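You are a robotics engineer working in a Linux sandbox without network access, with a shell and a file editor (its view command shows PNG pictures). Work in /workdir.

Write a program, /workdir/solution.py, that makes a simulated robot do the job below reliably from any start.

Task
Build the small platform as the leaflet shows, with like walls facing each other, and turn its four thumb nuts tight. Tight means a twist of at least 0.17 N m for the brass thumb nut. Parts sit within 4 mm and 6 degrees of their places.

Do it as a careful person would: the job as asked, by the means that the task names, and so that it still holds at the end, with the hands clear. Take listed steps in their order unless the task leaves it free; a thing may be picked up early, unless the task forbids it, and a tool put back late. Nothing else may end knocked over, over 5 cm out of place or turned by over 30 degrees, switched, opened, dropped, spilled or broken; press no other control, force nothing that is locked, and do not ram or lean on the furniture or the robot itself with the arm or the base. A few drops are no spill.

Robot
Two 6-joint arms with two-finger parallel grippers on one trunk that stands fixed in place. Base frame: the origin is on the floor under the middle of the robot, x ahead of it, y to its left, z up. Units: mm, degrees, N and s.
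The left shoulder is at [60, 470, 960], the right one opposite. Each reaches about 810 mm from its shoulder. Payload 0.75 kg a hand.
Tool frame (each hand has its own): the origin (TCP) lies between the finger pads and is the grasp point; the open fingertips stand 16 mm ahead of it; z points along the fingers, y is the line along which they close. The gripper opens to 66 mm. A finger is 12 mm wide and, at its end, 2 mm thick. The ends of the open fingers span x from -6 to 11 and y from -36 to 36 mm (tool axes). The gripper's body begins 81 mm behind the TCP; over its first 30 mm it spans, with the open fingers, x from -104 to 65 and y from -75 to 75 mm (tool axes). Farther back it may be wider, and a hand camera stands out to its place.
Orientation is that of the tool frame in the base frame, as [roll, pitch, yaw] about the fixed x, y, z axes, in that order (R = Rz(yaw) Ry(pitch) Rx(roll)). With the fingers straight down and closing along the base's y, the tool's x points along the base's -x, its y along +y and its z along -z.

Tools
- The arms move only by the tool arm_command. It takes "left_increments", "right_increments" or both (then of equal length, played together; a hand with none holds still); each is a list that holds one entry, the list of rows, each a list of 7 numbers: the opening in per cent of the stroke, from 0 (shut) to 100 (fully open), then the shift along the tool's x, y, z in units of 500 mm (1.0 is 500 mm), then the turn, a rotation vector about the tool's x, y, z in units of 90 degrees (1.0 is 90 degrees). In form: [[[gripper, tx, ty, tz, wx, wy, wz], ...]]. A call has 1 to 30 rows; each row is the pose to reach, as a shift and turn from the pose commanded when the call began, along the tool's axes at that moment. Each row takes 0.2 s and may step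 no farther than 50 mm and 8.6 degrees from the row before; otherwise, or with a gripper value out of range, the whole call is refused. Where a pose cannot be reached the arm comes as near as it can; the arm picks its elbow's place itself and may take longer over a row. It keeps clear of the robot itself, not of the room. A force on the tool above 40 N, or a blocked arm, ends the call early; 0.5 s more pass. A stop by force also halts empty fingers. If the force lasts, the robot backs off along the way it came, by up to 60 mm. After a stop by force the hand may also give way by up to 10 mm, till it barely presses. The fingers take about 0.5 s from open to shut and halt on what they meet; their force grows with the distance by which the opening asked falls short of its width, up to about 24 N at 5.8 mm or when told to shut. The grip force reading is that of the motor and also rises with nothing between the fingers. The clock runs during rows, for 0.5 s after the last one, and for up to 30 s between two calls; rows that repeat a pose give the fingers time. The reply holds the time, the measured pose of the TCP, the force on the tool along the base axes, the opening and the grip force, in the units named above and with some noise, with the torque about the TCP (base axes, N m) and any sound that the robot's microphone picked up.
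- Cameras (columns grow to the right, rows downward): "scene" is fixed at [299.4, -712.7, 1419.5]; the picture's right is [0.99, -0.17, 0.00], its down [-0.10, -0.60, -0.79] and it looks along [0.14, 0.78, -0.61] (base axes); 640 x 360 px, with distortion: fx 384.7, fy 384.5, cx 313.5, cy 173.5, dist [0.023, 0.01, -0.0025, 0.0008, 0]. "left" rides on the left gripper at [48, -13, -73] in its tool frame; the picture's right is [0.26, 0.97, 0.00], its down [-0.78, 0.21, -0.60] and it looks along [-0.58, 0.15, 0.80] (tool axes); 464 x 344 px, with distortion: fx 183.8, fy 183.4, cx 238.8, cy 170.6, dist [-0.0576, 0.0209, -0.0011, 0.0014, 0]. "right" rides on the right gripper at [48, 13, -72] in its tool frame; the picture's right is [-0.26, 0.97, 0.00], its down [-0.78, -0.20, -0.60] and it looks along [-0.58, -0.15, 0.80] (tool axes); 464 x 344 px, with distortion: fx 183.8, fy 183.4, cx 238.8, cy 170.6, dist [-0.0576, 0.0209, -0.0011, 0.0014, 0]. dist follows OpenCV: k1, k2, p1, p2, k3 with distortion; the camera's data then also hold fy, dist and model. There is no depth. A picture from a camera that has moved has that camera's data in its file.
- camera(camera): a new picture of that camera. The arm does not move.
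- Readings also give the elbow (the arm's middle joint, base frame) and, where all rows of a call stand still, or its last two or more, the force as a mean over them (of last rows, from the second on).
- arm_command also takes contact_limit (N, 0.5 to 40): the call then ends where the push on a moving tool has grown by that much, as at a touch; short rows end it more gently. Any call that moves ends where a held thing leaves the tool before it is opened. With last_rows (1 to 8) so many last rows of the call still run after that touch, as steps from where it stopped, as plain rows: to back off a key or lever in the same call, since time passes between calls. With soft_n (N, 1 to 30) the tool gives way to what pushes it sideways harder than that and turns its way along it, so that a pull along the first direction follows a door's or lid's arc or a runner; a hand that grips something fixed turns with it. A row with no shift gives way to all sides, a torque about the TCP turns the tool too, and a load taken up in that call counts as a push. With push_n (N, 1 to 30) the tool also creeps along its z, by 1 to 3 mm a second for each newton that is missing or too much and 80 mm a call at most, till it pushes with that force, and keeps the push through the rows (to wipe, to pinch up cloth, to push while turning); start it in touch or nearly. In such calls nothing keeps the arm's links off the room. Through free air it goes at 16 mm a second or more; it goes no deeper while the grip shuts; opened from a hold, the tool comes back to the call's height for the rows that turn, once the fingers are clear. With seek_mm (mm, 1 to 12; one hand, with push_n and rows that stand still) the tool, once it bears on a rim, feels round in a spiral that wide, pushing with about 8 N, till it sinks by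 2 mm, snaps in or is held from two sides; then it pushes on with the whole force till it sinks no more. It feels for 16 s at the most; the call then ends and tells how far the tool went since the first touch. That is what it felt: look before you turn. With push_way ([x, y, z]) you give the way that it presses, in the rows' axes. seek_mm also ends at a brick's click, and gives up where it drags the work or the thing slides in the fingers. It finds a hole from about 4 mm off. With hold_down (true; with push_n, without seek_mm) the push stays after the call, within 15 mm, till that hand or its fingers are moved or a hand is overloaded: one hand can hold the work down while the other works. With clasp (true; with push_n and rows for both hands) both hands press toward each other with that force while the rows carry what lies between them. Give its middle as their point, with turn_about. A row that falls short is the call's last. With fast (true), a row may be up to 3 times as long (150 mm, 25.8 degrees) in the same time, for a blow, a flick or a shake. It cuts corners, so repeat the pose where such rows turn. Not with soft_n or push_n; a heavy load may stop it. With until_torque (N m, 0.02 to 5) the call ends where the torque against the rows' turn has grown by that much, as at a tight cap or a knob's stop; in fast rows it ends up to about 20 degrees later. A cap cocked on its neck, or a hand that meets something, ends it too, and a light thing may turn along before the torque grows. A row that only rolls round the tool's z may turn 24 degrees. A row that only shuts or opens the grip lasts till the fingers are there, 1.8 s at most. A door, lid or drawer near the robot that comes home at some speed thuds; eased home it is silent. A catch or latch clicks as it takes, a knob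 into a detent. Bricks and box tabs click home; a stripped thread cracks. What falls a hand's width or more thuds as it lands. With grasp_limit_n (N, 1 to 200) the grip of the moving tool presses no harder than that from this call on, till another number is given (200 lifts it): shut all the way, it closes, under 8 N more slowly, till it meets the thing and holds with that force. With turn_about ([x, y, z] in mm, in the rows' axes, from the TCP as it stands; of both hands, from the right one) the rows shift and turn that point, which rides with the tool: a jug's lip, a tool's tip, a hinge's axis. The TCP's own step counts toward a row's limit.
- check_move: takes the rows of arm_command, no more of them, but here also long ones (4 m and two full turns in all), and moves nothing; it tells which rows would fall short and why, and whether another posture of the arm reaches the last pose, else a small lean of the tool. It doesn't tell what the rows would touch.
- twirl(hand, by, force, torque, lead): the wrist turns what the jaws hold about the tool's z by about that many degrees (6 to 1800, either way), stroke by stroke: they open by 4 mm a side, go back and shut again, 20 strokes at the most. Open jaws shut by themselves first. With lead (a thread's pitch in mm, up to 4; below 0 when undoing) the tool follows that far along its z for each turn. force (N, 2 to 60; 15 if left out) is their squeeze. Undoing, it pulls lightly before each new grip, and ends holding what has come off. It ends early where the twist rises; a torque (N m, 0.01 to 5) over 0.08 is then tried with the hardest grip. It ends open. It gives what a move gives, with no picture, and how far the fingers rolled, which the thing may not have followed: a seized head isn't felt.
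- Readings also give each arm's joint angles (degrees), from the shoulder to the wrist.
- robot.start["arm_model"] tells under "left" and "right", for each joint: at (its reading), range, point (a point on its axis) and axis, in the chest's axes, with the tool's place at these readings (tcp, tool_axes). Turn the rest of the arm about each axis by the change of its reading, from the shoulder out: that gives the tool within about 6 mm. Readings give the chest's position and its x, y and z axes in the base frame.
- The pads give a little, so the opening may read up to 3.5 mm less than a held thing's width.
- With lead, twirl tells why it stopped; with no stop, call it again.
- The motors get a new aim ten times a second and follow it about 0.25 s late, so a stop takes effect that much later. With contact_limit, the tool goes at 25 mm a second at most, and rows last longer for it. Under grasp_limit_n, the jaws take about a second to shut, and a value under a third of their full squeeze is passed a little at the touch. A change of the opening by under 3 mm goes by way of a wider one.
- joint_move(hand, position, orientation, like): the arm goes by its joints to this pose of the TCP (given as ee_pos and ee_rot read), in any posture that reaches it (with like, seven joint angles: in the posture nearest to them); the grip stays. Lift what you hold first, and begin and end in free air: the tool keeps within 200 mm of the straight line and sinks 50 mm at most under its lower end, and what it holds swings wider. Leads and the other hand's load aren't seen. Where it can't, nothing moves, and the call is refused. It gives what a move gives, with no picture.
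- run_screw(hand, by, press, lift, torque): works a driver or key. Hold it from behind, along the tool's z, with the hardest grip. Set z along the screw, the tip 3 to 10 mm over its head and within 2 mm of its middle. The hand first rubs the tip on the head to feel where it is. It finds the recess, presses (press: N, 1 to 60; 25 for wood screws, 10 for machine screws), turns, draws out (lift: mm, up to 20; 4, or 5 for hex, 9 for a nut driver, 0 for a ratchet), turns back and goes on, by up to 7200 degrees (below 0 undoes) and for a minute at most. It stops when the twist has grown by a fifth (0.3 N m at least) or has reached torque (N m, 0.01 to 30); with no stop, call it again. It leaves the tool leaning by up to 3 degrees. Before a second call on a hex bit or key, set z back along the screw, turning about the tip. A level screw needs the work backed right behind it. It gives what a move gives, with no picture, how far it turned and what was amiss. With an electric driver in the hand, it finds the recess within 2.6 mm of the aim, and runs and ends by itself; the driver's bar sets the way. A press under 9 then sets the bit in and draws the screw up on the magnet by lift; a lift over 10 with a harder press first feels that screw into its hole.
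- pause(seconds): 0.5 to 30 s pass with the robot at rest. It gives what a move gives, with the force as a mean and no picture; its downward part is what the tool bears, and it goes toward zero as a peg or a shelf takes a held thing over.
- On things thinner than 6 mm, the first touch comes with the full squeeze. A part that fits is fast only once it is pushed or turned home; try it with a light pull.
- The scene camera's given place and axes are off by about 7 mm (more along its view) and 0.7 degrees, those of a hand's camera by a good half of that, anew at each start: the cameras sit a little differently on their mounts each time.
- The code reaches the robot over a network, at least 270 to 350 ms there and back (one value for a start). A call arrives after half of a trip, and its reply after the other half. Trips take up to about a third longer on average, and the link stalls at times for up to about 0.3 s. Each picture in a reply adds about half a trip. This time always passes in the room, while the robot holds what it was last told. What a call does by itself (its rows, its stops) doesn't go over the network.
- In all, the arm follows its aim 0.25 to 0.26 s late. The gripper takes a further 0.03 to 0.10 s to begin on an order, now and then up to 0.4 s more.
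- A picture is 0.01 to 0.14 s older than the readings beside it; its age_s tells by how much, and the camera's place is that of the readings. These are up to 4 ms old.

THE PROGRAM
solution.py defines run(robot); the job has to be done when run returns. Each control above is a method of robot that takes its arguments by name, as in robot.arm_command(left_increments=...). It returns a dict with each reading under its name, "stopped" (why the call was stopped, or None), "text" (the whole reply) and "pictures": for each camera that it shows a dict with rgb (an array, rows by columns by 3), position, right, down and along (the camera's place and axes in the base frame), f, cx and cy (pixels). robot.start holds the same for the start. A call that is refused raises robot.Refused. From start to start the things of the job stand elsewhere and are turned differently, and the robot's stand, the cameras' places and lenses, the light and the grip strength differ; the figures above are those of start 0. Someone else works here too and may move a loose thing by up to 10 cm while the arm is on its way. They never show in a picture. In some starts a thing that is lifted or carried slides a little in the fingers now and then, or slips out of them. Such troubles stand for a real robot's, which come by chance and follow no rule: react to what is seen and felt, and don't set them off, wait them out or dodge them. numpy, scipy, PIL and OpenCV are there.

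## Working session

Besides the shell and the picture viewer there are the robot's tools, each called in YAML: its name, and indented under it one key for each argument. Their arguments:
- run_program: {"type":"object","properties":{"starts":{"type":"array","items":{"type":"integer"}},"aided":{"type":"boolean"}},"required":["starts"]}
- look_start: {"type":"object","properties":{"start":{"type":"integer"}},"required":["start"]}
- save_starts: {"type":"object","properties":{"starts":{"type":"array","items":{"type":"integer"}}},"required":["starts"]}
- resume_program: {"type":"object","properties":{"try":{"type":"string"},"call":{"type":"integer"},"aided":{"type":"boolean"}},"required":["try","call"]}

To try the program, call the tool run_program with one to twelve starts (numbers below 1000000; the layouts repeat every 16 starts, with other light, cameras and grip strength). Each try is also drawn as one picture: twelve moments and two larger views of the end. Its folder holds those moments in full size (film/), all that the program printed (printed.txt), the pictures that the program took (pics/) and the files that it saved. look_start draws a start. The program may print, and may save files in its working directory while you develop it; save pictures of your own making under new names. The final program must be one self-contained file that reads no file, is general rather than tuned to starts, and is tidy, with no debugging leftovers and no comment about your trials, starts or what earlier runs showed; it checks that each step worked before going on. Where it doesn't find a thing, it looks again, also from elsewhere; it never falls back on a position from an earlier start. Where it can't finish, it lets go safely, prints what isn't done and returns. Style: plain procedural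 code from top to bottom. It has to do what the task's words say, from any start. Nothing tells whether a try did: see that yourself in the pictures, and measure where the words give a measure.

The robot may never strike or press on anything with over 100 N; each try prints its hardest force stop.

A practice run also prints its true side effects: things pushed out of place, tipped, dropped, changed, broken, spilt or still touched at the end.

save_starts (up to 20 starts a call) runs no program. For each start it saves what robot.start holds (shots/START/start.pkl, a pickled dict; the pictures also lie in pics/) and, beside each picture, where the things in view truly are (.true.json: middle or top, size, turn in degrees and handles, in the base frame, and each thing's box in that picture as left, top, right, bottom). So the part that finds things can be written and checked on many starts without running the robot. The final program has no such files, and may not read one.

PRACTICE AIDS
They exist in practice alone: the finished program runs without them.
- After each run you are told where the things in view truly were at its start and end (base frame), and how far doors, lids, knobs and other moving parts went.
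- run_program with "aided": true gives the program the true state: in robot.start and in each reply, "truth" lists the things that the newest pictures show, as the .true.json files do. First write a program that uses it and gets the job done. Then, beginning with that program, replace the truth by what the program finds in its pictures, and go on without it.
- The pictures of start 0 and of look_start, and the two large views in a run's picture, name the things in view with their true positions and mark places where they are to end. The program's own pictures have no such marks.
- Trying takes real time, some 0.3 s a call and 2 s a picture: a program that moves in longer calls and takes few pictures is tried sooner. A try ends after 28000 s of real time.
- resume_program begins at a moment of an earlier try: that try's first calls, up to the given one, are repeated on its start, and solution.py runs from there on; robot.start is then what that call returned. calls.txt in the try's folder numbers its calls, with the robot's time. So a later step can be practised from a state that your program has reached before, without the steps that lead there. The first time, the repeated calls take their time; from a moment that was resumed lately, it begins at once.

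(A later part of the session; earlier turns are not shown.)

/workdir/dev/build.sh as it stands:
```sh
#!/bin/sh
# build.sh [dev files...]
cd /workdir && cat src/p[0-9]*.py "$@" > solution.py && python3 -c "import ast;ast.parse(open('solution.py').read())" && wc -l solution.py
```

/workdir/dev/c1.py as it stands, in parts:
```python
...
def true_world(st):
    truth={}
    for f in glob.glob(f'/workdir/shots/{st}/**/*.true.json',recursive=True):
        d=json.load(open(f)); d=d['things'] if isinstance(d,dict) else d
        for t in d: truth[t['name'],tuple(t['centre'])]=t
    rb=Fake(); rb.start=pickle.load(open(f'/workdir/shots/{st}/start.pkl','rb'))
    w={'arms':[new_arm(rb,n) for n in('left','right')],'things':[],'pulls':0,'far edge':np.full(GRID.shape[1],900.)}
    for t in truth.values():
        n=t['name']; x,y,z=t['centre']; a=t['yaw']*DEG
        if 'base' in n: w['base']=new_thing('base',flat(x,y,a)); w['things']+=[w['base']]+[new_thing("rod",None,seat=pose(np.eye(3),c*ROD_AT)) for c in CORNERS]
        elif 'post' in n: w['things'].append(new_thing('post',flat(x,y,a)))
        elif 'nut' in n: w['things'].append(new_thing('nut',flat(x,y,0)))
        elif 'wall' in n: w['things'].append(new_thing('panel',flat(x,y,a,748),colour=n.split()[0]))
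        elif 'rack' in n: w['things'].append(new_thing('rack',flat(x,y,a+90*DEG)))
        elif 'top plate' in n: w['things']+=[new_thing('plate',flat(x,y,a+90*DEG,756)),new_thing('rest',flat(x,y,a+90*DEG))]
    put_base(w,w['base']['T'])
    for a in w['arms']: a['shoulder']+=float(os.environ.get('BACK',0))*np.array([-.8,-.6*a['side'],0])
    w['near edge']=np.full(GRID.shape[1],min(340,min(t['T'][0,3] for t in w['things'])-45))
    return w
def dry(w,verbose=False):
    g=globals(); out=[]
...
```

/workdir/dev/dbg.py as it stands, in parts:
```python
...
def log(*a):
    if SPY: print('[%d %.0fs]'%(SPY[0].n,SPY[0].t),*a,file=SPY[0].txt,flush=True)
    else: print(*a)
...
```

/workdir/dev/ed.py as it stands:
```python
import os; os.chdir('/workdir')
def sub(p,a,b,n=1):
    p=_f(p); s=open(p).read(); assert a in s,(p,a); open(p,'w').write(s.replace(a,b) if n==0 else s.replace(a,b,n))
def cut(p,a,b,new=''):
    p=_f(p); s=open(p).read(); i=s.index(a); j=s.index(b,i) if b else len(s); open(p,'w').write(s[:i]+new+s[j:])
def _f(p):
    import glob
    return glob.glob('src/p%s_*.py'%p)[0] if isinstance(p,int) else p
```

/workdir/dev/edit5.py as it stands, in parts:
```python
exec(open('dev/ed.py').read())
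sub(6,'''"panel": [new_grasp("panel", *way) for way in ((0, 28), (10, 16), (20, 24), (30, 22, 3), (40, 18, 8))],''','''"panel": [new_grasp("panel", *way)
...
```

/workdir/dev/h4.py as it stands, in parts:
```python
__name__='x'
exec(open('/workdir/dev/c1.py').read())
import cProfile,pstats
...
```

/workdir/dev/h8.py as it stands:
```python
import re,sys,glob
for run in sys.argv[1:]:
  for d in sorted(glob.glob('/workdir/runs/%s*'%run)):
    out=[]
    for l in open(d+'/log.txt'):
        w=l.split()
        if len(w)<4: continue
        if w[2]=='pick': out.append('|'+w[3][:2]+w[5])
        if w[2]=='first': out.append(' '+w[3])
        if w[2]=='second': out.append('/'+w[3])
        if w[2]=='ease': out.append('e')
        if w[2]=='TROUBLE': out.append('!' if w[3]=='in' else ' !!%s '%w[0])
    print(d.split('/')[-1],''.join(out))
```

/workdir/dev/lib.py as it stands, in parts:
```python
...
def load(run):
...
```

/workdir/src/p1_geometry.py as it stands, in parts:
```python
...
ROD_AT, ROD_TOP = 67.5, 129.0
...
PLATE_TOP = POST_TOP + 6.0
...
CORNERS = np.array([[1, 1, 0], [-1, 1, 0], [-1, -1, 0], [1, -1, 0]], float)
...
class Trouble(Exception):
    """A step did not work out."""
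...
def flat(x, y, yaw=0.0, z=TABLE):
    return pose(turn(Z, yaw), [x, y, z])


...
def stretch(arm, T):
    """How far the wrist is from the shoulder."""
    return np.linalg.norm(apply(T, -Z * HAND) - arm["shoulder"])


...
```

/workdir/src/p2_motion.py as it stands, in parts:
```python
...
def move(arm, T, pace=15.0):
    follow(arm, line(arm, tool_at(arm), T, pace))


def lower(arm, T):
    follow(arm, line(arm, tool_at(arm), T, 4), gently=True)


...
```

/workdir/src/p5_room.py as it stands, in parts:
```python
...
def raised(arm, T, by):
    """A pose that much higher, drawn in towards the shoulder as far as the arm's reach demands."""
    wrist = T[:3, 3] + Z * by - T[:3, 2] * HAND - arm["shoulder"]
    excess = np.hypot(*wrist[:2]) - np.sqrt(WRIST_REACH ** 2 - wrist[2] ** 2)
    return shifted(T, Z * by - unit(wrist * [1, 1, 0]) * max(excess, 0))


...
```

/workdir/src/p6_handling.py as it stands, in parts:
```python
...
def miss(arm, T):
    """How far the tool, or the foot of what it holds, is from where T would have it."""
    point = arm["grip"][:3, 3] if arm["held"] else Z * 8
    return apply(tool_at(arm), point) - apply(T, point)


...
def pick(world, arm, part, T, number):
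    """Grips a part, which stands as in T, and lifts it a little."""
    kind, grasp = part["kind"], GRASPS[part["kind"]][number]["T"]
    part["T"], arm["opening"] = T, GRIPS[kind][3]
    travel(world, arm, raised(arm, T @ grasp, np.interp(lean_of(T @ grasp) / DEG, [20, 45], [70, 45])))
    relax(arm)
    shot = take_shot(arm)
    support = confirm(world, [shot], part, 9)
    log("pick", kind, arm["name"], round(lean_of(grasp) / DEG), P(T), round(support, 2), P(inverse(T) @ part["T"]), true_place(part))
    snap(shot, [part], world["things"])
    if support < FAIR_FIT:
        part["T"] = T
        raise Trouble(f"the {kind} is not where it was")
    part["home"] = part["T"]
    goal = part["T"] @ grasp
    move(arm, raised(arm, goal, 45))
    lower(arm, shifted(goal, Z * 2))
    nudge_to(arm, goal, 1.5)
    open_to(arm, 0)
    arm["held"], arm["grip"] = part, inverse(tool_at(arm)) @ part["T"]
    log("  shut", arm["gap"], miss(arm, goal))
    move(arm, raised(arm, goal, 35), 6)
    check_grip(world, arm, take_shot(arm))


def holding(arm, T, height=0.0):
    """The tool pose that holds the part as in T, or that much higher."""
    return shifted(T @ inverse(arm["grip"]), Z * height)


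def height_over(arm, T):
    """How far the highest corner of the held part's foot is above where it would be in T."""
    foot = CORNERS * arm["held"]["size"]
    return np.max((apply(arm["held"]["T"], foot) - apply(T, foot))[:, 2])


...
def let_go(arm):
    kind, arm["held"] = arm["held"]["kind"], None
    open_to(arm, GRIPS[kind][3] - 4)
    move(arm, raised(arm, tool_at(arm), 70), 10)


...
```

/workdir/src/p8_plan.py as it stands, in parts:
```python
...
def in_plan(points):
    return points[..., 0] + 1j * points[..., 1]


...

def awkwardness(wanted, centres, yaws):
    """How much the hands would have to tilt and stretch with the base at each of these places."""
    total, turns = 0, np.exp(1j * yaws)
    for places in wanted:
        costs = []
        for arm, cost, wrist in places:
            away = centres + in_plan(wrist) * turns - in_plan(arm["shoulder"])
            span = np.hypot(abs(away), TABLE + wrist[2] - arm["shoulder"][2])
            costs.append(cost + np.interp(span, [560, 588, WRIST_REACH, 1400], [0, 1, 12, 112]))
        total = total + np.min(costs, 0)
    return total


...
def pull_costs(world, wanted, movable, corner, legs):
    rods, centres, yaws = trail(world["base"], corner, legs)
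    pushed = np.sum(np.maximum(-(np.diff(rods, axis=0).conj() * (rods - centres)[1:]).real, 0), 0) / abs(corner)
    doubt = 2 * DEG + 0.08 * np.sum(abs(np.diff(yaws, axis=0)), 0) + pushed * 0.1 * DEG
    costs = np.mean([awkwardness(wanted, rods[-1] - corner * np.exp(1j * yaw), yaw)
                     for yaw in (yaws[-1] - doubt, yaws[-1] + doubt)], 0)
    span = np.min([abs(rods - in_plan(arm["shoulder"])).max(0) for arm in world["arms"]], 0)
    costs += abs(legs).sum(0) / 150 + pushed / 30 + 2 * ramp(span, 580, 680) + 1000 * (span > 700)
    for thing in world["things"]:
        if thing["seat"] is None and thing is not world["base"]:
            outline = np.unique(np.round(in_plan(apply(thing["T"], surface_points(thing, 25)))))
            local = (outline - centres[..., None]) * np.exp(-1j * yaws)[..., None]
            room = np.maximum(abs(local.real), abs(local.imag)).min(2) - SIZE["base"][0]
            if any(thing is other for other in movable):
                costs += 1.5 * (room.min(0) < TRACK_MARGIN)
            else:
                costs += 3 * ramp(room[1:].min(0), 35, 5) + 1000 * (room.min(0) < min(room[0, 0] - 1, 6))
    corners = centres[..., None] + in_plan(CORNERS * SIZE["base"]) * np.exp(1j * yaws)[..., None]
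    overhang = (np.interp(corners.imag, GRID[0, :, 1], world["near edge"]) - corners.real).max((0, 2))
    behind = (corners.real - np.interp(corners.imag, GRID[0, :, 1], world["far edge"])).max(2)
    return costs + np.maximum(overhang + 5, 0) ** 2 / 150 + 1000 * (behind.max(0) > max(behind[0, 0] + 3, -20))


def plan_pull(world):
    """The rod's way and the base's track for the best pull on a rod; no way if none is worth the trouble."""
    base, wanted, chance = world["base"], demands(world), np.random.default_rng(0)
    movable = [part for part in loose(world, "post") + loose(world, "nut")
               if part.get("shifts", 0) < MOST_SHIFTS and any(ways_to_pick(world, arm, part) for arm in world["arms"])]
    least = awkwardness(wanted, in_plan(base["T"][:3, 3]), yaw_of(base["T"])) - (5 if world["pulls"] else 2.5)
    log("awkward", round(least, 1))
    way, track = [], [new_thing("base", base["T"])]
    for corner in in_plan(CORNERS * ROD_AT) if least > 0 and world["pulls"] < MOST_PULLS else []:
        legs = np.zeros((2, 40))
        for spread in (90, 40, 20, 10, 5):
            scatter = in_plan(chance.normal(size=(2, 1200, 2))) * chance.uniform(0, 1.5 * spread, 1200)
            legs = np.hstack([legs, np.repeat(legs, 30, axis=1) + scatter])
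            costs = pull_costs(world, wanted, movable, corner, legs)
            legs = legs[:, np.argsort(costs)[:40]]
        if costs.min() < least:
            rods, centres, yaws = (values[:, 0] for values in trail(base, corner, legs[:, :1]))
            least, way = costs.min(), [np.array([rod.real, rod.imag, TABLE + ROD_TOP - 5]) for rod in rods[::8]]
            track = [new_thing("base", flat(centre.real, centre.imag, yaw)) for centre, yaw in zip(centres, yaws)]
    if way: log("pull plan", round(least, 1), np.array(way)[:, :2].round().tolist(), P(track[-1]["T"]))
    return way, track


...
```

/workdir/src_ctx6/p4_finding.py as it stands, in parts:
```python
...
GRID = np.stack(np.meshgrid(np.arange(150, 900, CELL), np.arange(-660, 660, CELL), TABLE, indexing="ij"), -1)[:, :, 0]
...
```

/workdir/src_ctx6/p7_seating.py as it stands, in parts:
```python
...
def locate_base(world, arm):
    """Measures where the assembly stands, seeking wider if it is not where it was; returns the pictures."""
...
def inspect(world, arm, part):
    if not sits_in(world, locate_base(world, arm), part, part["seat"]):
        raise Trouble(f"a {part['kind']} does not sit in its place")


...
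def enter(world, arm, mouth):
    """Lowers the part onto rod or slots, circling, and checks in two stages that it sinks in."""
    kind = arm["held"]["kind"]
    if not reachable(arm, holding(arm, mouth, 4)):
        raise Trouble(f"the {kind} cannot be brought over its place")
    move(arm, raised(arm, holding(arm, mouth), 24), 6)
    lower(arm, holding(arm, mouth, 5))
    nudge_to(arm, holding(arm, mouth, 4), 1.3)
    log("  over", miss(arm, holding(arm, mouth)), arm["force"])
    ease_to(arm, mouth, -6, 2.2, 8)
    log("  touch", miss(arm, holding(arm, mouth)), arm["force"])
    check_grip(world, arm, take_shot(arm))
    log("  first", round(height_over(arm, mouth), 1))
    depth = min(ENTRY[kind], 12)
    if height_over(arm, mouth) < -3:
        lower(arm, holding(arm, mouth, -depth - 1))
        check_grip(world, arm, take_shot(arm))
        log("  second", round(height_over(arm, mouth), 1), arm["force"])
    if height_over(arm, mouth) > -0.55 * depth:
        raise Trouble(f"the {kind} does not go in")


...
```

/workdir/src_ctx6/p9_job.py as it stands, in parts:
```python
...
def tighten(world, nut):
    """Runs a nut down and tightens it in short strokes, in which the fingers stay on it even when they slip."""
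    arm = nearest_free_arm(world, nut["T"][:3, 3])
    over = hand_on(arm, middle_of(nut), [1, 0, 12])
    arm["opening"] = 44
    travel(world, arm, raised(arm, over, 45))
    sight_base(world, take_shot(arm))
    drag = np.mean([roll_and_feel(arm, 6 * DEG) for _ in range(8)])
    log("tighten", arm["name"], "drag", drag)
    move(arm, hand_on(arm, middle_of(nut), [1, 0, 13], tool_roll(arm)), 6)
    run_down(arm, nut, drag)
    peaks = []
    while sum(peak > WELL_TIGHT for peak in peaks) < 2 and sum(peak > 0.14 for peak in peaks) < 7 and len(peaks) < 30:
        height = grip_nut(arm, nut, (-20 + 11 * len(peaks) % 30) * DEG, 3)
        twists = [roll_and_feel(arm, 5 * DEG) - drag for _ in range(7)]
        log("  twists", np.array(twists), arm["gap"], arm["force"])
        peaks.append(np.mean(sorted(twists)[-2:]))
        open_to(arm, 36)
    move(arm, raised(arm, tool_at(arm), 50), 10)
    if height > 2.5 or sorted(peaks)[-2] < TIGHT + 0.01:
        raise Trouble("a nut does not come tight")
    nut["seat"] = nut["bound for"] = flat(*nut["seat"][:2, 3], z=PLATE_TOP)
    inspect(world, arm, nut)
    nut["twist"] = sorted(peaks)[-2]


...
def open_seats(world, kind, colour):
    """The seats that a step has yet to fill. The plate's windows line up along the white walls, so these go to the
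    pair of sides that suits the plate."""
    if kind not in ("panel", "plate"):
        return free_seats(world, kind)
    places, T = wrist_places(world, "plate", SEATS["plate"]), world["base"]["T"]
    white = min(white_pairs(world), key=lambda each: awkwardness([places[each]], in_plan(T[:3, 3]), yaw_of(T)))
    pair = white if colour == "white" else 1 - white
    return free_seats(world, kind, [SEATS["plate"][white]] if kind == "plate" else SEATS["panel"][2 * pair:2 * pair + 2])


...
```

```bash
cd /workdir && python3 - <<'E'
exec(open('dev/ed.py').read())
sub(7,'if height_over(arm, mouth) < -3:','if height_over(arm, mouth) < -1:')
sub(7,'holding(arm, mouth, -depth - 1))','holding(arm, mouth, -depth - 2))')
sub(7,'> -0.55 * depth','> -0.5 * depth')
sub(9,'''    nut["seat"] = nut["bound for"] = flat(*nut["seat"][:2, 3], z=PLATE_TOP)
    inspect(world, arm, nut)
    nut["twist"] = sorted(peaks)[-2]
''','''    nut["seat"], nut["twist"] = flat(*nut["seat"][:2, 3], z=PLATE_TOP), sorted(peaks)[-2]
    locate_base(world, arm)
''')
sub(6,'''    move(arm, raised(arm, goal, 35), 6)
    check_grip''','''    move(arm, raised(arm, goal, 35), 6)
    log("  lifted", miss(arm, goal))
    if miss(arm, goal)[2] < 15:
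        lower(arm, goal)
        let_go(arm)
        raise Trouble(f"the {kind} does not come free")
    check_grip''')
sub(8,'''def awkwardness(wanted, centres, yaws):''','''def footing(world, centres, yaws):
    """How far the base's feet, which are under its rods, stand from the table's edge."""
    feet = np.multiply.outer(in_plan(CORNERS * ROD_AT), np.exp(1j * yaws)) + centres
    return np.min(feet.real - np.interp(feet.imag, GRID[0, :, 1], world["near edge"]), 0)


def awkwardness(world, wanted, centres, yaws):''')
sub(8,'''    """How much the hands would have to tilt and stretch with the base at each of these places."""
    total, turns = 0, np.exp(1j * yaws)
''','''    """How near the table's edge the base would be at each of these places, and how much the hands would have to tilt
    and stretch."""
    total = np.interp(footing(world, centres, yaws), [0, 8, 15, 22, 30], [300, 30, 6, 1, 0])
    turns = np.exp(1j * yaws)
''')
sub(8,'awkwardness(wanted, rods','awkwardness(world, wanted, rods')
sub(8,'awkwardness(wanted, in_plan','awkwardness(world, wanted, in_plan')
sub(9,'awkwardness([places[each]], in_plan','awkwardness(world, [places[each]], in_plan')
sub(8,'''    overhang = (np.interp(corners.imag, GRID[0, :, 1], world["near edge"]) - corners.real).max((0, 2))
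''','''    inside = footing(world, centres, yaws)
''')
sub(8,'''    return costs + np.maximum(overhang + 5, 0) ** 2 / 150 + 1000 * (behind.max(0) > max(behind[0, 0] + 3, -20))''','''    return costs + 1000 * ((inside.min(0) < min(inside[0, 0] - 1, 18)) | (behind.max(0) > max(behind[0, 0] + 3, -20)))''')
sub('dev/c1.py','''    return w
def dry''','''    w['near edge'],w['far edge']=pickle.load(open('/workdir/dev/edges.pkl','rb'))[int(st)]
    return w
def dry''')
E
export NOISE=1; BACK=6 python3 dev/c1.py 0 4 8 13 2 > /tmp/a.txt 2>&1 & BACK=-3 SEED=1 python3 dev/c1.py 0 6 12 13 15 > /tmp/b.txt 2>&1; wait;  cat /tmp/a.txt /tmp/b.txt | sed -E 's/shift ([a-zA-Z0-9]+)\([^)]*\)/s:\1/g' | cut -c1-330
```

```text
0 s:pL20 s:pR0 s:nL0 s:nL0 PULL[248, 113]>(419,96,-10) poL0 poL10 poR20 poR40 paL10 paL10 paL10 paL10 plR30 PULL[89, 35]>(443,164,-42) nuL0 nuL12 nuR36 nuR36 t0 t0 t0 t0 85s
4 s:pR10 s:pR60 s:nL0 s:nL0 PULL[171, 130]>(366,-5,-8) PULL[1, 16]>(370,4,-5) poR0 poR10 poR20 poR40 paL10 paL20 paL10 paL20 plR10 nuL0 nuL12 nuL12 nuL24 t0 t0 t0 t0 86s
8 s:pR40 s:nR0 s:nR0 PULL[225, 116]>(376,26,3) poR0 poL10 poR20 poR40 paL10 paL20 paL10 paL10 plR10 nuR0 nuL0 nuR12 nuL24 t0 t0 t0 t0 56s
13 PULL[147, 113]>(377,33,7) s:pL60 PULL[20, 22]>(378,6,-6) poR0 poR10 poL20 poR20 paL10 paL20 paL10 paL40 plR10 nuR0 nuL0 nuL12 nuR12 t0 t0 t0 t0 68s
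2 s:pR0 s:pL0 PULL[202, 155]>(380,47,7) PULL[39, 3]>(374,34,-6) poR0 poL0 poR20 poL20 paL10 paL10 paL10 paL10 plR20 nuR0 nuL0 nuL12 nuR36 t0 t0 t0 t0 71s
0 s:pL20 s:pR0 s:nL0 s:nL0 PULL[76, 143]>(432,129,40) poL0 poL20 poR30 poR40 paL10 paL10 paL10 paL10 plR40 nuL0 nuL12 nuR24 nuR36 t0 t0 t0 t0 85s
6 s:pR0 s:nL0 PULL[54, 101]>(379,16,-11) poR0 poR10 poL10 poR30 s:nR50 paL10 paL10 paL10 paL10 plR10 nuL0 nuR12 nuL12 nuL12 t0 t0 t0 t0 71s
12 s:pR0 PULL[53, 91]>(382,49,-15) s:nL50 poR10 poL10 poR20 poR40 paL10 paL10 paL10 paL10 plR20 nuL0 nuL0 nuL0 nuR12 t0 t0 t0 t0 52s
13 PULL[166, 137]>(381,26,4) s:pL60 PULL[32, 6]>(378,15,-6) poR0 poR10 poL10 poR20 paL10 paL10 paL10 paL40 plR10 nuR0 nuL0 nuR12 nuL12 t0 t0 t0 t0 62s
15 s:pL50 PULL[48, 56]>(375,15,-7) poR10 poL10 poR20 poR30 paL10 paL10 paL10 paL10 plR10 nuR0 nuL0 nuL12 nuR12 t0 t0 t0 t0 55s
```

```bash
cd /workdir && dev/build.sh dev/dbg.py
```

```text
2099 solution.py
```

run_program:
  starts: [48,34,36,39,40,42,44,45,46,47]
  aided: true

```text
start 48: the program ran to its end; ended at 2237 s after 1164 calls; force stops 0; side effects: none; picture: runs/029_start48/film.png
truly, at the start (base frame, mm): platform base middle [629.0, 114.0, 805.0], turned 162.0 degrees; slotted post middle [703.0, -185.0, 790.0], turned 110.0 degrees; slotted post middle [462.0, -140.0, 790.0], turned 53.0 degrees; slotted post middle [384.0, -180.0, 790.0], turned 93.0 degrees; slotted post middle [464.0, -2.0, 790.0], turned -15.0 degrees; white wall panel middle [534.0, 441.0, 795.0], turned 1.0 degrees; black wall panel middle [535.0, 401.0, 795.0], turned 1.0 degrees; black wall panel middle [536.0, 321.0, 795.0], turned 1.0 degrees; white wall panel middle [535.0, 361.0, 795.0], turned 1.0 degrees; top plate middle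 [570.0, -277.0, 759.0], turned -88.0 degrees; brass thumb nut middle [445.0, 96.0, 748.0], turned 90.0 degrees; brass thumb nut middle [451.0, 163.0, 748.0], turned -175.0 degrees; brass thumb nut middle [540.0, -81.0, 748.0], turned 131.0 degrees; brass thumb nut middle [558.0, -145.0, 748.0], turned 67.0 degrees; plate rest middle [570.0, -277.0, 748.0], turned -88.0 degrees; panel rack middle [535.0, 381.0, 755.0], turned -89.0 degrees
truly, at the end (base frame, mm): platform base middle [433.0, 166.0, 805.0], turned 146.0 degrees; slotted post middle [415.0, 259.0, 800.0], turned 146.0 degrees; slotted post middle [340.0, 147.0, 800.0], turned 56.0 degrees; slotted post middle [452.0, 72.0, 800.0], turned 56.0 degrees; slotted post middle [527.0, 183.0, 800.0], turned -34.0 degrees; white wall panel middle [396.0, 108.0, 801.0], turned -34.0 degrees; black wall panel middle [490.0, 126.0, 801.0], turned -124.0 degrees; black wall panel middle [378.0, 202.0, 801.0], turned -124.0 degrees; white wall panel middle [472.0, 220.0, 801.0], turned -34.0 degrees; top plate middle [432.0, 166.0, 853.0], turned -34.0 degrees; brass thumb nut middle [527.0, 184.0, 864.0], turned 53.0 degrees; brass thumb nut middle [415.0, 259.0, 864.0], turned 100.0 degrees; brass thumb nut middle [340.0, 148.0, 864.0], turned 121.0 degrees; brass thumb nut middle [452.0, 72.0, 864.0], turned 59.0 degrees; panel rack middle [535.0, 381.0, 755.0], turned -89.0 degrees
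Done. Twist on the nuts, N m: 0.24, 0.31, 0.23, 0.31

start 34: the program ran to its end; ended at 1098 s after 453 calls; force stops 0; side effects: none; picture: runs/029_start34/film.png
truly, at the start (base frame, mm): platform base middle [525.0, 30.0, 805.0], turned 177.0 degrees; slotted post middle [622.0, 176.0, 790.0], turned -140.0 degrees; slotted post middle [360.0, -82.0, 790.0], turned -99.0 degrees; slotted post middle [343.0, 18.0, 790.0], turned 69.0 degrees; slotted post middle [340.0, -168.0, 790.0], turned -85.0 degrees; white wall panel middle [515.0, 323.0, 795.0], turned -20.0 degrees; black wall panel middle [501.0, 285.0, 795.0], turned -20.0 degrees; black wall panel middle [473.0, 210.0, 795.0], turned -20.0 degrees; white wall panel middle [487.0, 248.0, 795.0], turned -20.0 degrees; top plate middle [557.0, -303.0, 759.0], turned -122.0 degrees; brass thumb nut middle [430.0, 434.0, 748.0], turned -143.0 degrees; brass thumb nut middle [345.0, 382.0, 748.0], turned 100.0 degrees; brass thumb nut middle [354.0, -353.0, 748.0], turned -8.0 degrees; brass thumb nut middle [667.0, -158.0, 748.0], turned -138.0 degrees; panel rack middle [494.0, 267.0, 755.0], turned -110.0 degrees
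truly, at the end (base frame, mm): platform base middle [368.0, 39.0, 805.0], turned -96.0 degrees; slotted post middle [442.0, 99.0, 800.0], turned 174.0 degrees; slotted post middle [308.0, 113.0, 800.0], turned -96.0 degrees; slotted post middle [428.0, -34.0, 800.0], turned 84.0 degrees; slotted post middle [295.0, -21.0, 800.0], turned -6.0 degrees; white wall panel middle [440.0, 352.0, 793.0], turned -20.0 degrees; black wall panel middle [501.0, 285.0, 795.0], turned -20.0 degrees; black wall panel middle [473.0, 210.0, 795.0], turned -20.0 degrees; white wall panel middle [487.0, 248.0, 795.0], turned -20.0 degrees; top plate middle [557.0, -303.0, 759.0], turned -122.0 degrees; brass thumb nut middle [345.0, 382.0, 748.0], turned 100.0 degrees; brass thumb nut middle [354.0, -353.0, 748.0], turned -8.0 degrees; brass thumb nut middle [667.0, -158.0, 748.0], turned -138.0 degrees; panel rack middle [494.0, 267.0, 755.0], turned -110.0 degrees
Setback: the left arm was stopped: stopped in row 8 (left hand): the held thing left the tool; the commanded pose is now the measured one.
Setback: the panel is not where it was.
Setback: the panel is not where it was.
Setback: the panel is not where it was.
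Setback: the panel is not where it was.
Not done: panels to set: 4, plates to set: 1, nuts to set: 4, nuts to tighten: 4

start 36: the program ran to its end; ended at 2289 s after 1160 calls; force stops 0; side effects: none; picture: runs/029_start36/film.png
truly, at the start (base frame, mm): platform base middle [553.0, 23.0, 805.0], turned 24.0 degrees; slotted post middle [461.0, -166.0, 790.0], turned 40.0 degrees; slotted post middle [636.0, -173.0, 790.0], turned 15.0 degrees; slotted post middle [392.0, -8.0, 790.0], turned -132.0 degrees; slotted post middle [767.0, -235.0, 790.0], turned -83.0 degrees; white wall panel middle [555.0, 324.0, 795.0], turned -14.0 degrees; black wall panel middle [545.0, 285.0, 795.0], turned -14.0 degrees; black wall panel middle [526.0, 207.0, 795.0], turned -14.0 degrees; white wall panel middle [536.0, 246.0, 795.0], turned -14.0 degrees; top plate middle [405.0, -382.0, 759.0], turned -62.0 degrees; brass thumb nut middle [419.0, 222.0, 748.0], turned -162.0 degrees; brass thumb nut middle [354.0, 226.0, 748.0], turned 55.0 degrees; brass thumb nut middle [331.0, 125.0, 748.0], turned -174.0 degrees; brass thumb nut middle [367.0, 68.0, 748.0], turned 73.0 degrees; panel rack middle [541.0, 266.0, 755.0], turned -104.0 degrees
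truly, at the end (base frame, mm): platform base middle [365.0, 8.0, 805.0], turned 87.0 degrees; slotted post middle [435.0, 72.0, 800.0], turned 87.0 degrees; slotted post middle [300.0, 79.0, 800.0], turned -93.0 degrees; slotted post middle [429.0, -62.0, 800.0], turned 88.0 degrees; white wall panel middle [361.0, -60.0, 801.0], turned -2.0 degrees; white wall panel middle [369.0, 76.0, 801.0], turned -3.0 degrees; top plate middle [364.0, 7.0, 853.0], turned -3.0 degrees; brass thumb nut middle [294.0, -57.0, 864.0], turned 70.0 degrees; brass thumb nut middle [300.0, 78.0, 864.0], turned -16.0 degrees; brass thumb nut middle [435.0, 72.0, 864.0], turned -135.0 degrees; brass thumb nut middle [429.0, -63.0, 864.0], turned -17.0 degrees; plate rest middle [405.0, -382.0, 748.0], turned -62.0 degrees; panel rack middle [541.0, 266.0, 755.0], turned -104.0 degrees
Done. Twist on the nuts, N m: 0.35, 0.33, 0.33, 0.31

start 39: the program ran to its end; ended at 2137 s after 1100 calls; force stops 0; side effects: none; picture: runs/029_start39/film.png
truly, at the start (base frame, mm): platform base middle [503.0, 149.0, 805.0], turned 8.0 degrees; slotted post middle [347.0, -40.0, 790.0], turned -85.0 degrees; slotted post middle [302.0, 121.0, 790.0], turned -119.0 degrees; slotted post middle [595.0, 16.0, 790.0], turned -21.0 degrees; slotted post middle [354.0, 232.0, 790.0], turned 131.0 degrees; white wall panel middle [525.0, 441.0, 795.0], turned -12.0 degrees; black wall panel middle [516.0, 402.0, 795.0], turned -12.0 degrees; black wall panel middle [499.0, 324.0, 795.0], turned -12.0 degrees; white wall panel middle [508.0, 363.0, 795.0], turned -12.0 degrees; top plate middle [401.0, -218.0, 759.0], turned -80.0 degrees; brass thumb nut middle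 [409.0, 314.0, 748.0], turned 96.0 degrees; brass thumb nut middle [321.0, 71.0, 748.0], turned -24.0 degrees; brass thumb nut middle [232.0, -92.0, 748.0], turned 99.0 degrees; brass thumb nut middle [280.0, -43.0, 748.0], turned 31.0 degrees; panel rack middle [512.0, 382.0, 755.0], turned -102.0 degrees; plate rest middle [401.0, -218.0, 748.0], turned -80.0 degrees
truly, at the end (base frame, mm): platform base middle [322.0, 89.0, 805.0], turned -32.0 degrees; slotted post middle [229.0, 67.0, 800.0], turned -121.0 degrees; slotted post middle [415.0, 110.0, 800.0], turned -122.0 degrees; slotted post middle [343.0, -4.0, 800.0], turned -32.0 degrees; slotted post middle [300.0, 181.0, 800.0], turned 149.0 degrees; white wall panel middle [286.0, 31.0, 801.0], turned -32.0 degrees; black wall panel middle [379.0, 52.0, 801.0], turned -122.0 degrees; black wall panel middle [264.0, 125.0, 801.0], turned -122.0 degrees; white wall panel middle [358.0, 145.0, 801.0], turned -32.0 degrees; top plate middle [322.0, 88.0, 853.0], turned -32.0 degrees; brass thumb nut middle [415.0, 110.0, 864.0], turned -23.0 degrees; brass thumb nut middle [300.0, 181.0, 864.0], turned -33.0 degrees; brass thumb nut middle [344.0, -4.0, 864.0], turned -34.0 degrees; brass thumb nut middle [229.0, 67.0, 864.0], turned -19.0 degrees; panel rack middle [512.0, 382.0, 755.0], turned -102.0 degrees; plate rest middle [401.0, -218.0, 748.0], turned -80.0 degrees
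Setback: the nut is not in the fingers.
Done. Twist on the nuts, N m: 0.31, 0.28, 0.36, 0.31

start 40: the program ran to its end; ended at 2132 s after 1142 calls; force stops 0; side effects: none; picture: runs/029_start40/film.png
truly, at the start (base frame, mm): platform base middle [570.0, -15.0, 805.0], turned 3.0 degrees; slotted post middle [507.0, -198.0, 790.0], turned 72.0 degrees; slotted post middle [344.0, -258.0, 790.0], turned -20.0 degrees; slotted post middle [696.0, -222.0, 790.0], turned 45.0 degrees; slotted post middle [591.0, -178.0, 790.0], turned 117.0 degrees; white wall panel middle [469.0, 297.0, 795.0], turned 8.0 degrees; black wall panel middle [474.0, 258.0, 795.0], turned 8.0 degrees; black wall panel middle [485.0, 178.0, 795.0], turned 8.0 degrees; white wall panel middle [479.0, 218.0, 795.0], turned 8.0 degrees; top plate middle [396.0, -474.0, 759.0], turned -71.0 degrees; brass thumb nut middle [653.0, 240.0, 748.0], turned -78.0 degrees; brass thumb nut middle [381.0, 217.0, 748.0], turned -50.0 degrees; brass thumb nut middle [373.0, -165.0, 748.0], turned -18.0 degrees; brass thumb nut middle [447.0, -160.0, 748.0], turned -29.0 degrees; plate rest middle [396.0, -474.0, 748.0], turned -71.0 degrees; panel rack middle [477.0, 238.0, 755.0], turned -82.0 degrees
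truly, at the end (base frame, mm): platform base middle [379.0, 17.0, 805.0], turned -93.0 degrees; slotted post middle [450.0, 81.0, 800.0], turned 87.0 degrees; slotted post middle [315.0, 88.0, 800.0], turned 87.0 degrees; slotted post middle [442.0, -54.0, 800.0], turned 177.0 degrees; white wall panel middle [383.0, 85.0, 801.0], turned -3.0 degrees; white wall panel middle [375.0, -51.0, 801.0], turned -3.0 degrees; top plate middle [379.0, 17.0, 853.0], turned -3.0 degrees; brass thumb nut middle [450.0, 81.0, 864.0], turned -149.0 degrees; brass thumb nut middle [315.0, 88.0, 864.0], turned 136.0 degrees; brass thumb nut middle [307.0, -46.0, 864.0], turned 12.0 degrees; brass thumb nut middle [442.0, -54.0, 864.0], turned 18.0 degrees; plate rest middle [396.0, -474.0, 748.0], turned -71.0 degrees; panel rack middle [477.0, 238.0, 755.0], turned -82.0 degrees
Setback: the right arm was stopped: stopped in row 7 (right hand): the held thing left the tool; the commanded pose is now the measured one.
Done. Twist on the nuts, N m: 0.32, 0.26, 0.37, 0.31

start 42: the program ran to its end; ended at 1876 s after 1004 calls; force stops 0; side effects: none; picture: runs/029_start42/film.png
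truly, at the start (base frame, mm): platform base middle [471.0, 108.0, 805.0], turned -89.0 degrees; slotted post middle [313.0, -75.0, 790.0], turned 133.0 degrees; slotted post middle [451.0, -62.0, 790.0], turned 59.0 degrees; slotted post middle [629.0, 73.0, 790.0], turned 163.0 degrees; slotted post middle [400.0, -112.0, 790.0], turned -129.0 degrees; white wall panel middle [412.0, 441.0, 795.0], turned 1.0 degrees; black wall panel middle [413.0, 401.0, 795.0], turned 1.0 degrees; black wall panel middle [415.0, 321.0, 795.0], turned 1.0 degrees; white wall panel middle [414.0, 361.0, 795.0], turned 1.0 degrees; top plate middle [536.0, -292.0, 759.0], turned -95.0 degrees; brass thumb nut middle [309.0, 187.0, 748.0], turned 164.0 degrees; brass thumb nut middle [578.0, 281.0, 748.0], turned 46.0 degrees; brass thumb nut middle [559.0, -25.0, 748.0], turned -108.0 degrees; brass thumb nut middle [333.0, -184.0, 748.0], turned 119.0 degrees; panel rack middle [413.0, 381.0, 755.0], turned -89.0 degrees
truly, at the end (base frame, mm): platform base middle [335.0, 49.0, 805.0], turned -7.0 degrees; slotted post middle [277.0, 124.0, 800.0], turned 81.0 degrees; slotted post middle [410.0, 107.0, 800.0], turned 83.0 degrees; slotted post middle [393.0, -27.0, 800.0], turned -98.0 degrees; white wall panel middle [325.0, -19.0, 801.0], turned -7.0 degrees; white wall panel middle [344.0, 115.0, 801.0], turned -7.0 degrees; top plate middle [334.0, 48.0, 853.0], turned -7.0 degrees; brass thumb nut middle [276.0, 124.0, 864.0], turned 98.0 degrees; brass thumb nut middle [410.0, 107.0, 864.0], turned -40.0 degrees; brass thumb nut middle [393.0, -27.0, 864.0], turned -122.0 degrees; brass thumb nut middle [259.0, -10.0, 864.0], turned 132.0 degrees; panel rack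 middle [413.0, 381.0, 755.0], turned -89.0 degrees; plate rest middle [536.0, -292.0, 748.0], turned -95.0 degrees
Done. Twist on the nuts, N m: 0.29, 0.32, 0.31, 0.36

start 44: the program ran to its end; ended at 1993 s after 1073 calls; force stops 0; side effects: none; picture: runs/029_start44/film.png
truly, at the start (base frame, mm): platform base middle [490.0, 90.0, 805.0], turned -88.0 degrees; slotted post middle [513.0, -73.0, 790.0], turned -133.0 degrees; slotted post middle [385.0, -63.0, 790.0], turned 176.0 degrees; slotted post middle [365.0, 251.0, 790.0], turned -143.0 degrees; slotted post middle [677.0, -118.0, 790.0], turned 0.0 degrees; white wall panel middle [549.0, 390.0, 795.0], turned 16.0 degrees; black wall panel middle [560.0, 352.0, 795.0], turned 16.0 degrees; black wall panel middle [582.0, 275.0, 795.0], turned 16.0 degrees; white wall panel middle [571.0, 314.0, 795.0], turned 16.0 degrees; top plate middle [496.0, -273.0, 759.0], turned -118.0 degrees; brass thumb nut middle [454.0, 281.0, 748.0], turned 102.0 degrees; brass thumb nut middle [496.0, 505.0, 748.0], turned -111.0 degrees; brass thumb nut middle [452.0, -129.0, 748.0], turned -141.0 degrees; brass thumb nut middle [643.0, 47.0, 748.0], turned 114.0 degrees; panel rack middle [565.0, 333.0, 755.0], turned -74.0 degrees; plate rest middle [496.0, -273.0, 748.0], turned -118.0 degrees
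truly, at the end (base frame, mm): platform base middle [378.0, 45.0, 805.0], turned -103.0 degrees; slotted post middle [428.0, -36.0, 800.0], turned -102.0 degrees; slotted post middle [297.0, -5.0, 800.0], turned 167.0 degrees; slotted post middle [460.0, 95.0, 800.0], turned -103.0 degrees; slotted post middle [328.0, 127.0, 800.0], turned 77.0 degrees; white wall panel middle [363.0, -20.0, 801.0], turned -14.0 degrees; black wall panel middle [313.0, 61.0, 801.0], turned -103.0 degrees; white wall panel middle [394.0, 112.0, 801.0], turned -13.0 degrees; top plate middle [379.0, 46.0, 853.0], turned -13.0 degrees; brass thumb nut middle [328.0, 127.0, 864.0], turned 81.0 degrees; brass thumb nut middle [459.0, 96.0, 864.0], turned -144.0 degrees; brass thumb nut middle [428.0, -36.0, 864.0], turned -134.0 degrees; brass thumb nut middle [297.0, -5.0, 864.0], turned -168.0 degrees; plate rest middle [496.0, -273.0, 748.0], turned -118.0 degrees; panel rack middle [565.0, 333.0, 755.0], turned -74.0 degrees
Done. Twist on the nuts, N m: 0.33, 0.32, 0.35, 0.36

start 45: the program ran to its end; ended at 1993 s after 1105 calls; force stops 0; side effects: none; picture: runs/029_start45/film.png
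truly, at the start (base frame, mm): platform base middle [505.0, -6.0, 805.0], turned 180.0 degrees; slotted post middle [480.0, -211.0, 790.0], turned -89.0 degrees; slotted post middle [678.0, 56.0, 790.0], turned -178.0 degrees; slotted post middle [565.0, -148.0, 790.0], turned 55.0 degrees; slotted post middle [319.0, -222.0, 790.0], turned -122.0 degrees; white wall panel middle [571.0, 257.0, 795.0], turned 30.0 degrees; black wall panel middle [591.0, 222.0, 795.0], turned 30.0 degrees; black wall panel middle [631.0, 153.0, 795.0], turned 30.0 degrees; white wall panel middle [611.0, 187.0, 795.0], turned 30.0 degrees; top plate middle [486.0, -386.0, 759.0], turned -71.0 degrees; brass thumb nut middle [383.0, 162.0, 748.0], turned -166.0 degrees; brass thumb nut middle [351.0, 371.0, 748.0], turned 72.0 degrees; brass thumb nut middle [525.0, -197.0, 748.0], turned 177.0 degrees; brass thumb nut middle [600.0, -210.0, 748.0], turned 98.0 degrees; panel rack middle [601.0, 205.0, 755.0], turned -60.0 degrees; plate rest middle [486.0, -386.0, 748.0], turned -71.0 degrees
truly, at the end (base frame, mm): platform base middle [367.0, 3.0, 805.0], turned 177.0 degrees; slotted post middle [432.0, -68.0, 800.0], turned -3.0 degrees; slotted post middle [438.0, 67.0, 800.0], turned 87.0 degrees; slotted post middle [303.0, 73.0, 800.0], turned 87.0 degrees; white wall panel middle [372.0, 70.0, 801.0], turned -3.0 degrees; white wall panel middle [365.0, -65.0, 801.0], turned -3.0 degrees; top plate middle [368.0, 3.0, 853.0], turned -3.0 degrees; brass thumb nut middle [438.0, 68.0, 864.0], turned -95.0 degrees; brass thumb nut middle [303.0, 74.0, 864.0], turned -24.0 degrees; brass thumb nut middle [297.0, -61.0, 864.0], turned -138.0 degrees; brass thumb nut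 middle [432.0, -67.0, 864.0], turned 81.0 degrees; plate rest middle [486.0, -386.0, 748.0], turned -71.0 degrees
Done. Twist on the nuts, N m: 0.30, 0.25, 0.28, 0.28

start 46: the program ran to its end; ended at 2251 s after 1147 calls; force stops 0; side effects: none; picture: runs/029_start46/film.png
truly, at the start (base frame, mm): platform base middle [476.0, 174.0, 805.0], turned -96.0 degrees; slotted post middle [273.0, -132.0, 790.0], turned -12.0 degrees; slotted post middle [563.0, -37.0, 790.0], turned 25.0 degrees; slotted post middle [493.0, 37.0, 790.0], turned -60.0 degrees; slotted post middle [396.0, -18.0, 790.0], turned -119.0 degrees; white wall panel middle [417.0, 490.0, 795.0], turned 35.0 degrees; black wall panel middle [441.0, 458.0, 795.0], turned 35.0 degrees; black wall panel middle [487.0, 392.0, 795.0], turned 35.0 degrees; white wall panel middle [464.0, 425.0, 795.0], turned 35.0 degrees; top plate middle [489.0, -278.0, 759.0], turned -96.0 degrees; brass thumb nut middle [643.0, 418.0, 748.0], turned 73.0 degrees; brass thumb nut middle [329.0, 357.0, 748.0], turned -130.0 degrees; brass thumb nut middle [329.0, -139.0, 748.0], turned -152.0 degrees; brass thumb nut middle [432.0, -146.0, 748.0], turned -107.0 degrees; panel rack middle [452.0, 441.0, 755.0], turned -55.0 degrees; leaflet middle [724.0, 116.0, 873.0], turned -85.0 degrees
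truly, at the end (base frame, mm): platform base middle [329.0, 30.0, 805.0], turned -96.0 degrees; slotted post middle [389.0, -44.0, 800.0], turned -6.0 degrees; slotted post middle [269.0, 104.0, 800.0], turned 84.0 degrees; slotted post middle [404.0, 90.0, 800.0], turned -6.0 degrees; slotted post middle [255.0, -30.0, 800.0], turned -96.0 degrees; white wall panel middle [337.0, 97.0, 801.0], turned -6.0 degrees; white wall panel middle [321.0, -38.0, 801.0], turned -6.0 degrees; top plate middle [329.0, 29.0, 853.0], turned -6.0 degrees; brass thumb nut middle [403.0, 90.0, 864.0], turned 17.0 degrees; brass thumb nut middle [269.0, 105.0, 864.0], turned 73.0 degrees; brass thumb nut middle [255.0, -30.0, 864.0], turned -106.0 degrees; brass thumb nut middle [389.0, -44.0, 864.0], turned -94.0 degrees; panel rack middle [452.0, 442.0, 755.0], turned -55.0 degrees; plate rest middle [489.0, -278.0, 748.0], turned -96.0 degrees
Setback: the right arm was stopped: stopped in row 9 (right hand): the held thing left the tool; the commanded pose is now the measured one.
Setback: the nut is not in the fingers.
Done. Twist on the nuts, N m: 0.27, 0.28, 0.25, 0.29

start 47: the program ran to its end; ended at 2208 s after 1241 calls; force stops 0; side effects: none; picture: runs/029_start47/film.png
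truly, at the start (base frame, mm): platform base middle [459.0, 79.0, 805.0], turned -11.0 degrees; slotted post middle [631.0, 7.0, 790.0], turned -123.0 degrees; slotted post middle [704.0, -320.0, 790.0], turned -110.0 degrees; slotted post middle [562.0, -61.0, 790.0], turned 78.0 degrees; slotted post middle [523.0, -125.0, 790.0], turned 127.0 degrees; white wall panel middle [582.0, 381.0, 795.0], turned -11.0 degrees; black wall panel middle [574.0, 342.0, 795.0], turned -11.0 degrees; black wall panel middle [558.0, 263.0, 795.0], turned -11.0 degrees; white wall panel middle [566.0, 303.0, 795.0], turned -11.0 degrees; top plate middle [479.0, -335.0, 759.0], turned -70.0 degrees; brass thumb nut middle [330.0, 287.0, 748.0], turned 162.0 degrees; brass thumb nut middle [392.0, 378.0, 748.0], turned 131.0 degrees; brass thumb nut middle [523.0, -178.0, 748.0], turned 73.0 degrees; brass thumb nut middle [407.0, -137.0, 748.0], turned -45.0 degrees; plate rest middle [479.0, -335.0, 748.0], turned -70.0 degrees
truly, at the end (base frame, mm): platform base middle [381.0, 9.0, 805.0], turned -6.0 degrees; slotted post middle [455.0, 69.0, 800.0], turned 174.0 degrees; slotted post middle [442.0, -65.0, 800.0], turned -7.0 degrees; slotted post middle [321.0, 83.0, 800.0], turned 84.0 degrees; slotted post middle [307.0, -51.0, 800.0], turned 174.0 degrees; white wall panel middle [374.0, -58.0, 801.0], turned -5.0 degrees; black wall panel middle [315.0, 17.0, 801.0], turned -96.0 degrees; black wall panel middle [449.0, 1.0, 801.0], turned -96.0 degrees; white wall panel middle [389.0, 77.0, 801.0], turned -6.0 degrees; top plate middle [382.0, 10.0, 853.0], turned -6.0 degrees; brass thumb nut middle [321.0, 83.0, 864.0], turned 2.0 degrees; brass thumb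 nut middle [455.0, 70.0, 864.0], turned 114.0 degrees; brass thumb nut middle [307.0, -51.0, 864.0], turned 101.0 degrees; brass thumb nut middle [442.0, -65.0, 864.0], turned -61.0 degrees; plate rest middle [479.0, -335.0, 748.0], turned -70.0 degrees; panel rack middle [570.0, 322.0, 755.0], turned -101.0 degrees
Setback: the panel cannot be brought over its place.
Setback: the nut is not in the fingers.
Done. Twist on the nuts, N m: 0.33, 0.32, 0.33, 0.35
```

```bash
cd /workdir; cp -r src src_029; python3 dev/h8.py 029; grep -h TEXT runs/029_*/log.txt | grep -v "force on the tool" | cut -c1-120
```

```text
029_start34 |po10|po0 -5.8/-14.0e|po20 -5.5/-12.6e|po20 -6.6/-14.0|po20 1.4! -4.9/-15.1|pa10! !![271 |pa10 !![336 |pa10 !![374 |pa10 !![412 |pa10 !![450 
029_start36 |po10|po50|nu0|nu0|nu0|po0 -4.8/-12.9|po10 -5.4/-12.9e|po20 1.2! -5.0/-13.1e|po40 -6.5/-13.6e|pa10 -4.9/-13.3|pa20 -12.6/-13.4|pa10 -4.6/-13.0|pa10 -0.7! -6.0/-13.1|pl10 -6.7/-14.2|nu0 -4.8/-5.5|nu12 -3.8/-7.2|nu12 -5.5/-6.8|nu24 0.7! 0.6! -3.9/-5.9
029_start39 |po0|po0|po0|nu0|po0 -4.2/-14.5|po0 -5.4/-13.6|po10 -7.8/-13.7|po40 -3.2/-14.7|pa10 -5.0/-12.6|pa10 -5.1/-11.9|pa10 -5.6/-13.4|pa10 -5.8/-13.9|pl20 -5.0/-14.2|nu0 0.3! -5.8/-7.1|nu0 !![510 |nu0 -3.5/-6.7|nu12 -4.5/-6.6|nu12 -3.6/-7.2
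029_start40 |po30|nu0|nu0|po0 -6.6/-16.9|po10 -5.9/-12.2e|po20 -6.2/-16.0e|po30 -5.6/-13.4|pa10 -5.0/-12.4|pa20 -7.7/-12.7|pa10 -4.2/-12.2|pa10 -5.7/-16.5|pl10 -8.6/-14.7|nu0 -2.5/-6.3|nu0 -4.2/-5.3|nu12 !![540 |nu12 -3.4/-6.4|nu12 -4.1/-6.4
029_start42 |nu0|po0|po0 -3.7/-10.8|po10 -6.1/-15.6e|po30 -3.8/-10.7|po40 -5.9/-14.4|pa10 -4.4/-11.7|pa10 -3.9/-13.4|pa10 -4.4/-12.9|pa10 -4.0/-12.3|pl20 -4.7/-12.1|nu0 -3.8/-7.3|nu0 -4.7/-5.9|nu0 1.0! -3.6/-6.2|nu24 -3.2/-6.5
029_start44 |po0|nu50|po10 -3.8/-12.5ee|po10 -4.2/-13.1|po20 -6.7/-13.0|po40 -4.7/-13.6|pa10 -4.5/-13.5|pa10 -3.9/-4.7! -3.7/-11.4|pa10 -3.4/-13.3|pa10 -6.8/-17.2|pl20 -9.2/-11.6|nu0 -5.1/-7.2|nu0 -4.3/-6.5|nu12 -3.7/-6.5|nu12 -4.1/-6.6
029_start45 |po60|nu12|po0 -5.3/-12.6|po10 -6.3/-15.5|po10 -7.1/-11.3|po20 -5.7/-12.3e|pa10 -3.9/-12.4|pa20 -6.5/-15.3e|pa10 -2.7/-12.8|pa30 -4.0/-11.8|pl10 -4.6/-14.8|nu0 -2.8/-7.1|nu0 -5.0/-6.2|nu12 -3.4/-7.1|nu12 -2.9/-6.5
029_start46 |po10|po10|po0 -4.3/-12.7ee|po0! !![168 |po0 -5.5/-13.8e|po10 -5.5/-15.3|po30 -5.9/-12.8|pa10 -4.5/-13.5|pa10 -6.3/-12.2|pa10 -3.7/-13.3|pa10 -4.0/-13.7|pl10 -5.3/-15.2|nu0 -3.6/-6.2|nu0 -2.9/-6.4|nu12 -1.4/-5.3|nu12 !![582 |nu0 -4.3/-6.1
029_start47 |po50|po10 -4.7/-12.8e|po10 -4.8/-12.4|po30 -4.4/-14.1|po30 -3.4/-12.2e|pa10 -3.1/-13.7|pa20 -9.2/-8.7|pa10 -3.4/-13.5|pa10!!! !![390 |pa10 -5.3/-15.2|pl10 -5.9/-11.8|nu0 -4.0/-6.6|nu0 -3.0/-6.0|nu12 !![578 |nu12 -3.7/-6.6|nu12 -3.8/-7.2
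029_start48 |po20|po0|po0|po0|po0|nu0|nu0|po0 -4.1/-14.9|po10 -7.2/-13.1|po20! -6.1/-14.9e|po40 -4.2/-13.1|pa10 -5.1/-13.5|pa20 -0.2! -4.9/-15.6e|pa10 -3.4/-13.2|pa10 -2.7/-14.6|pl20 -5.4/-12.7|nu0 -4.5/-6.6|nu12 0.2! -3.9/-7.4|nu24 -5.4/-6.4|nu36 -3.2/-6.8
[270 622s] TEXT stopped in row 8 (left hand): the held thing left the tool; the commanded pose is now the measured one
[539 1194s] TEXT stopped in row 7 (right hand): the held thing left the tool; the commanded pose is now the measured one
[540 1195s] TEXT stopped (right hand): the held thing left the tool; the commanded pose is now the measured one
[167 411s] TEXT stopped in row 9 (right hand): the held thing left the tool; the commanded pose is now the measured one
```

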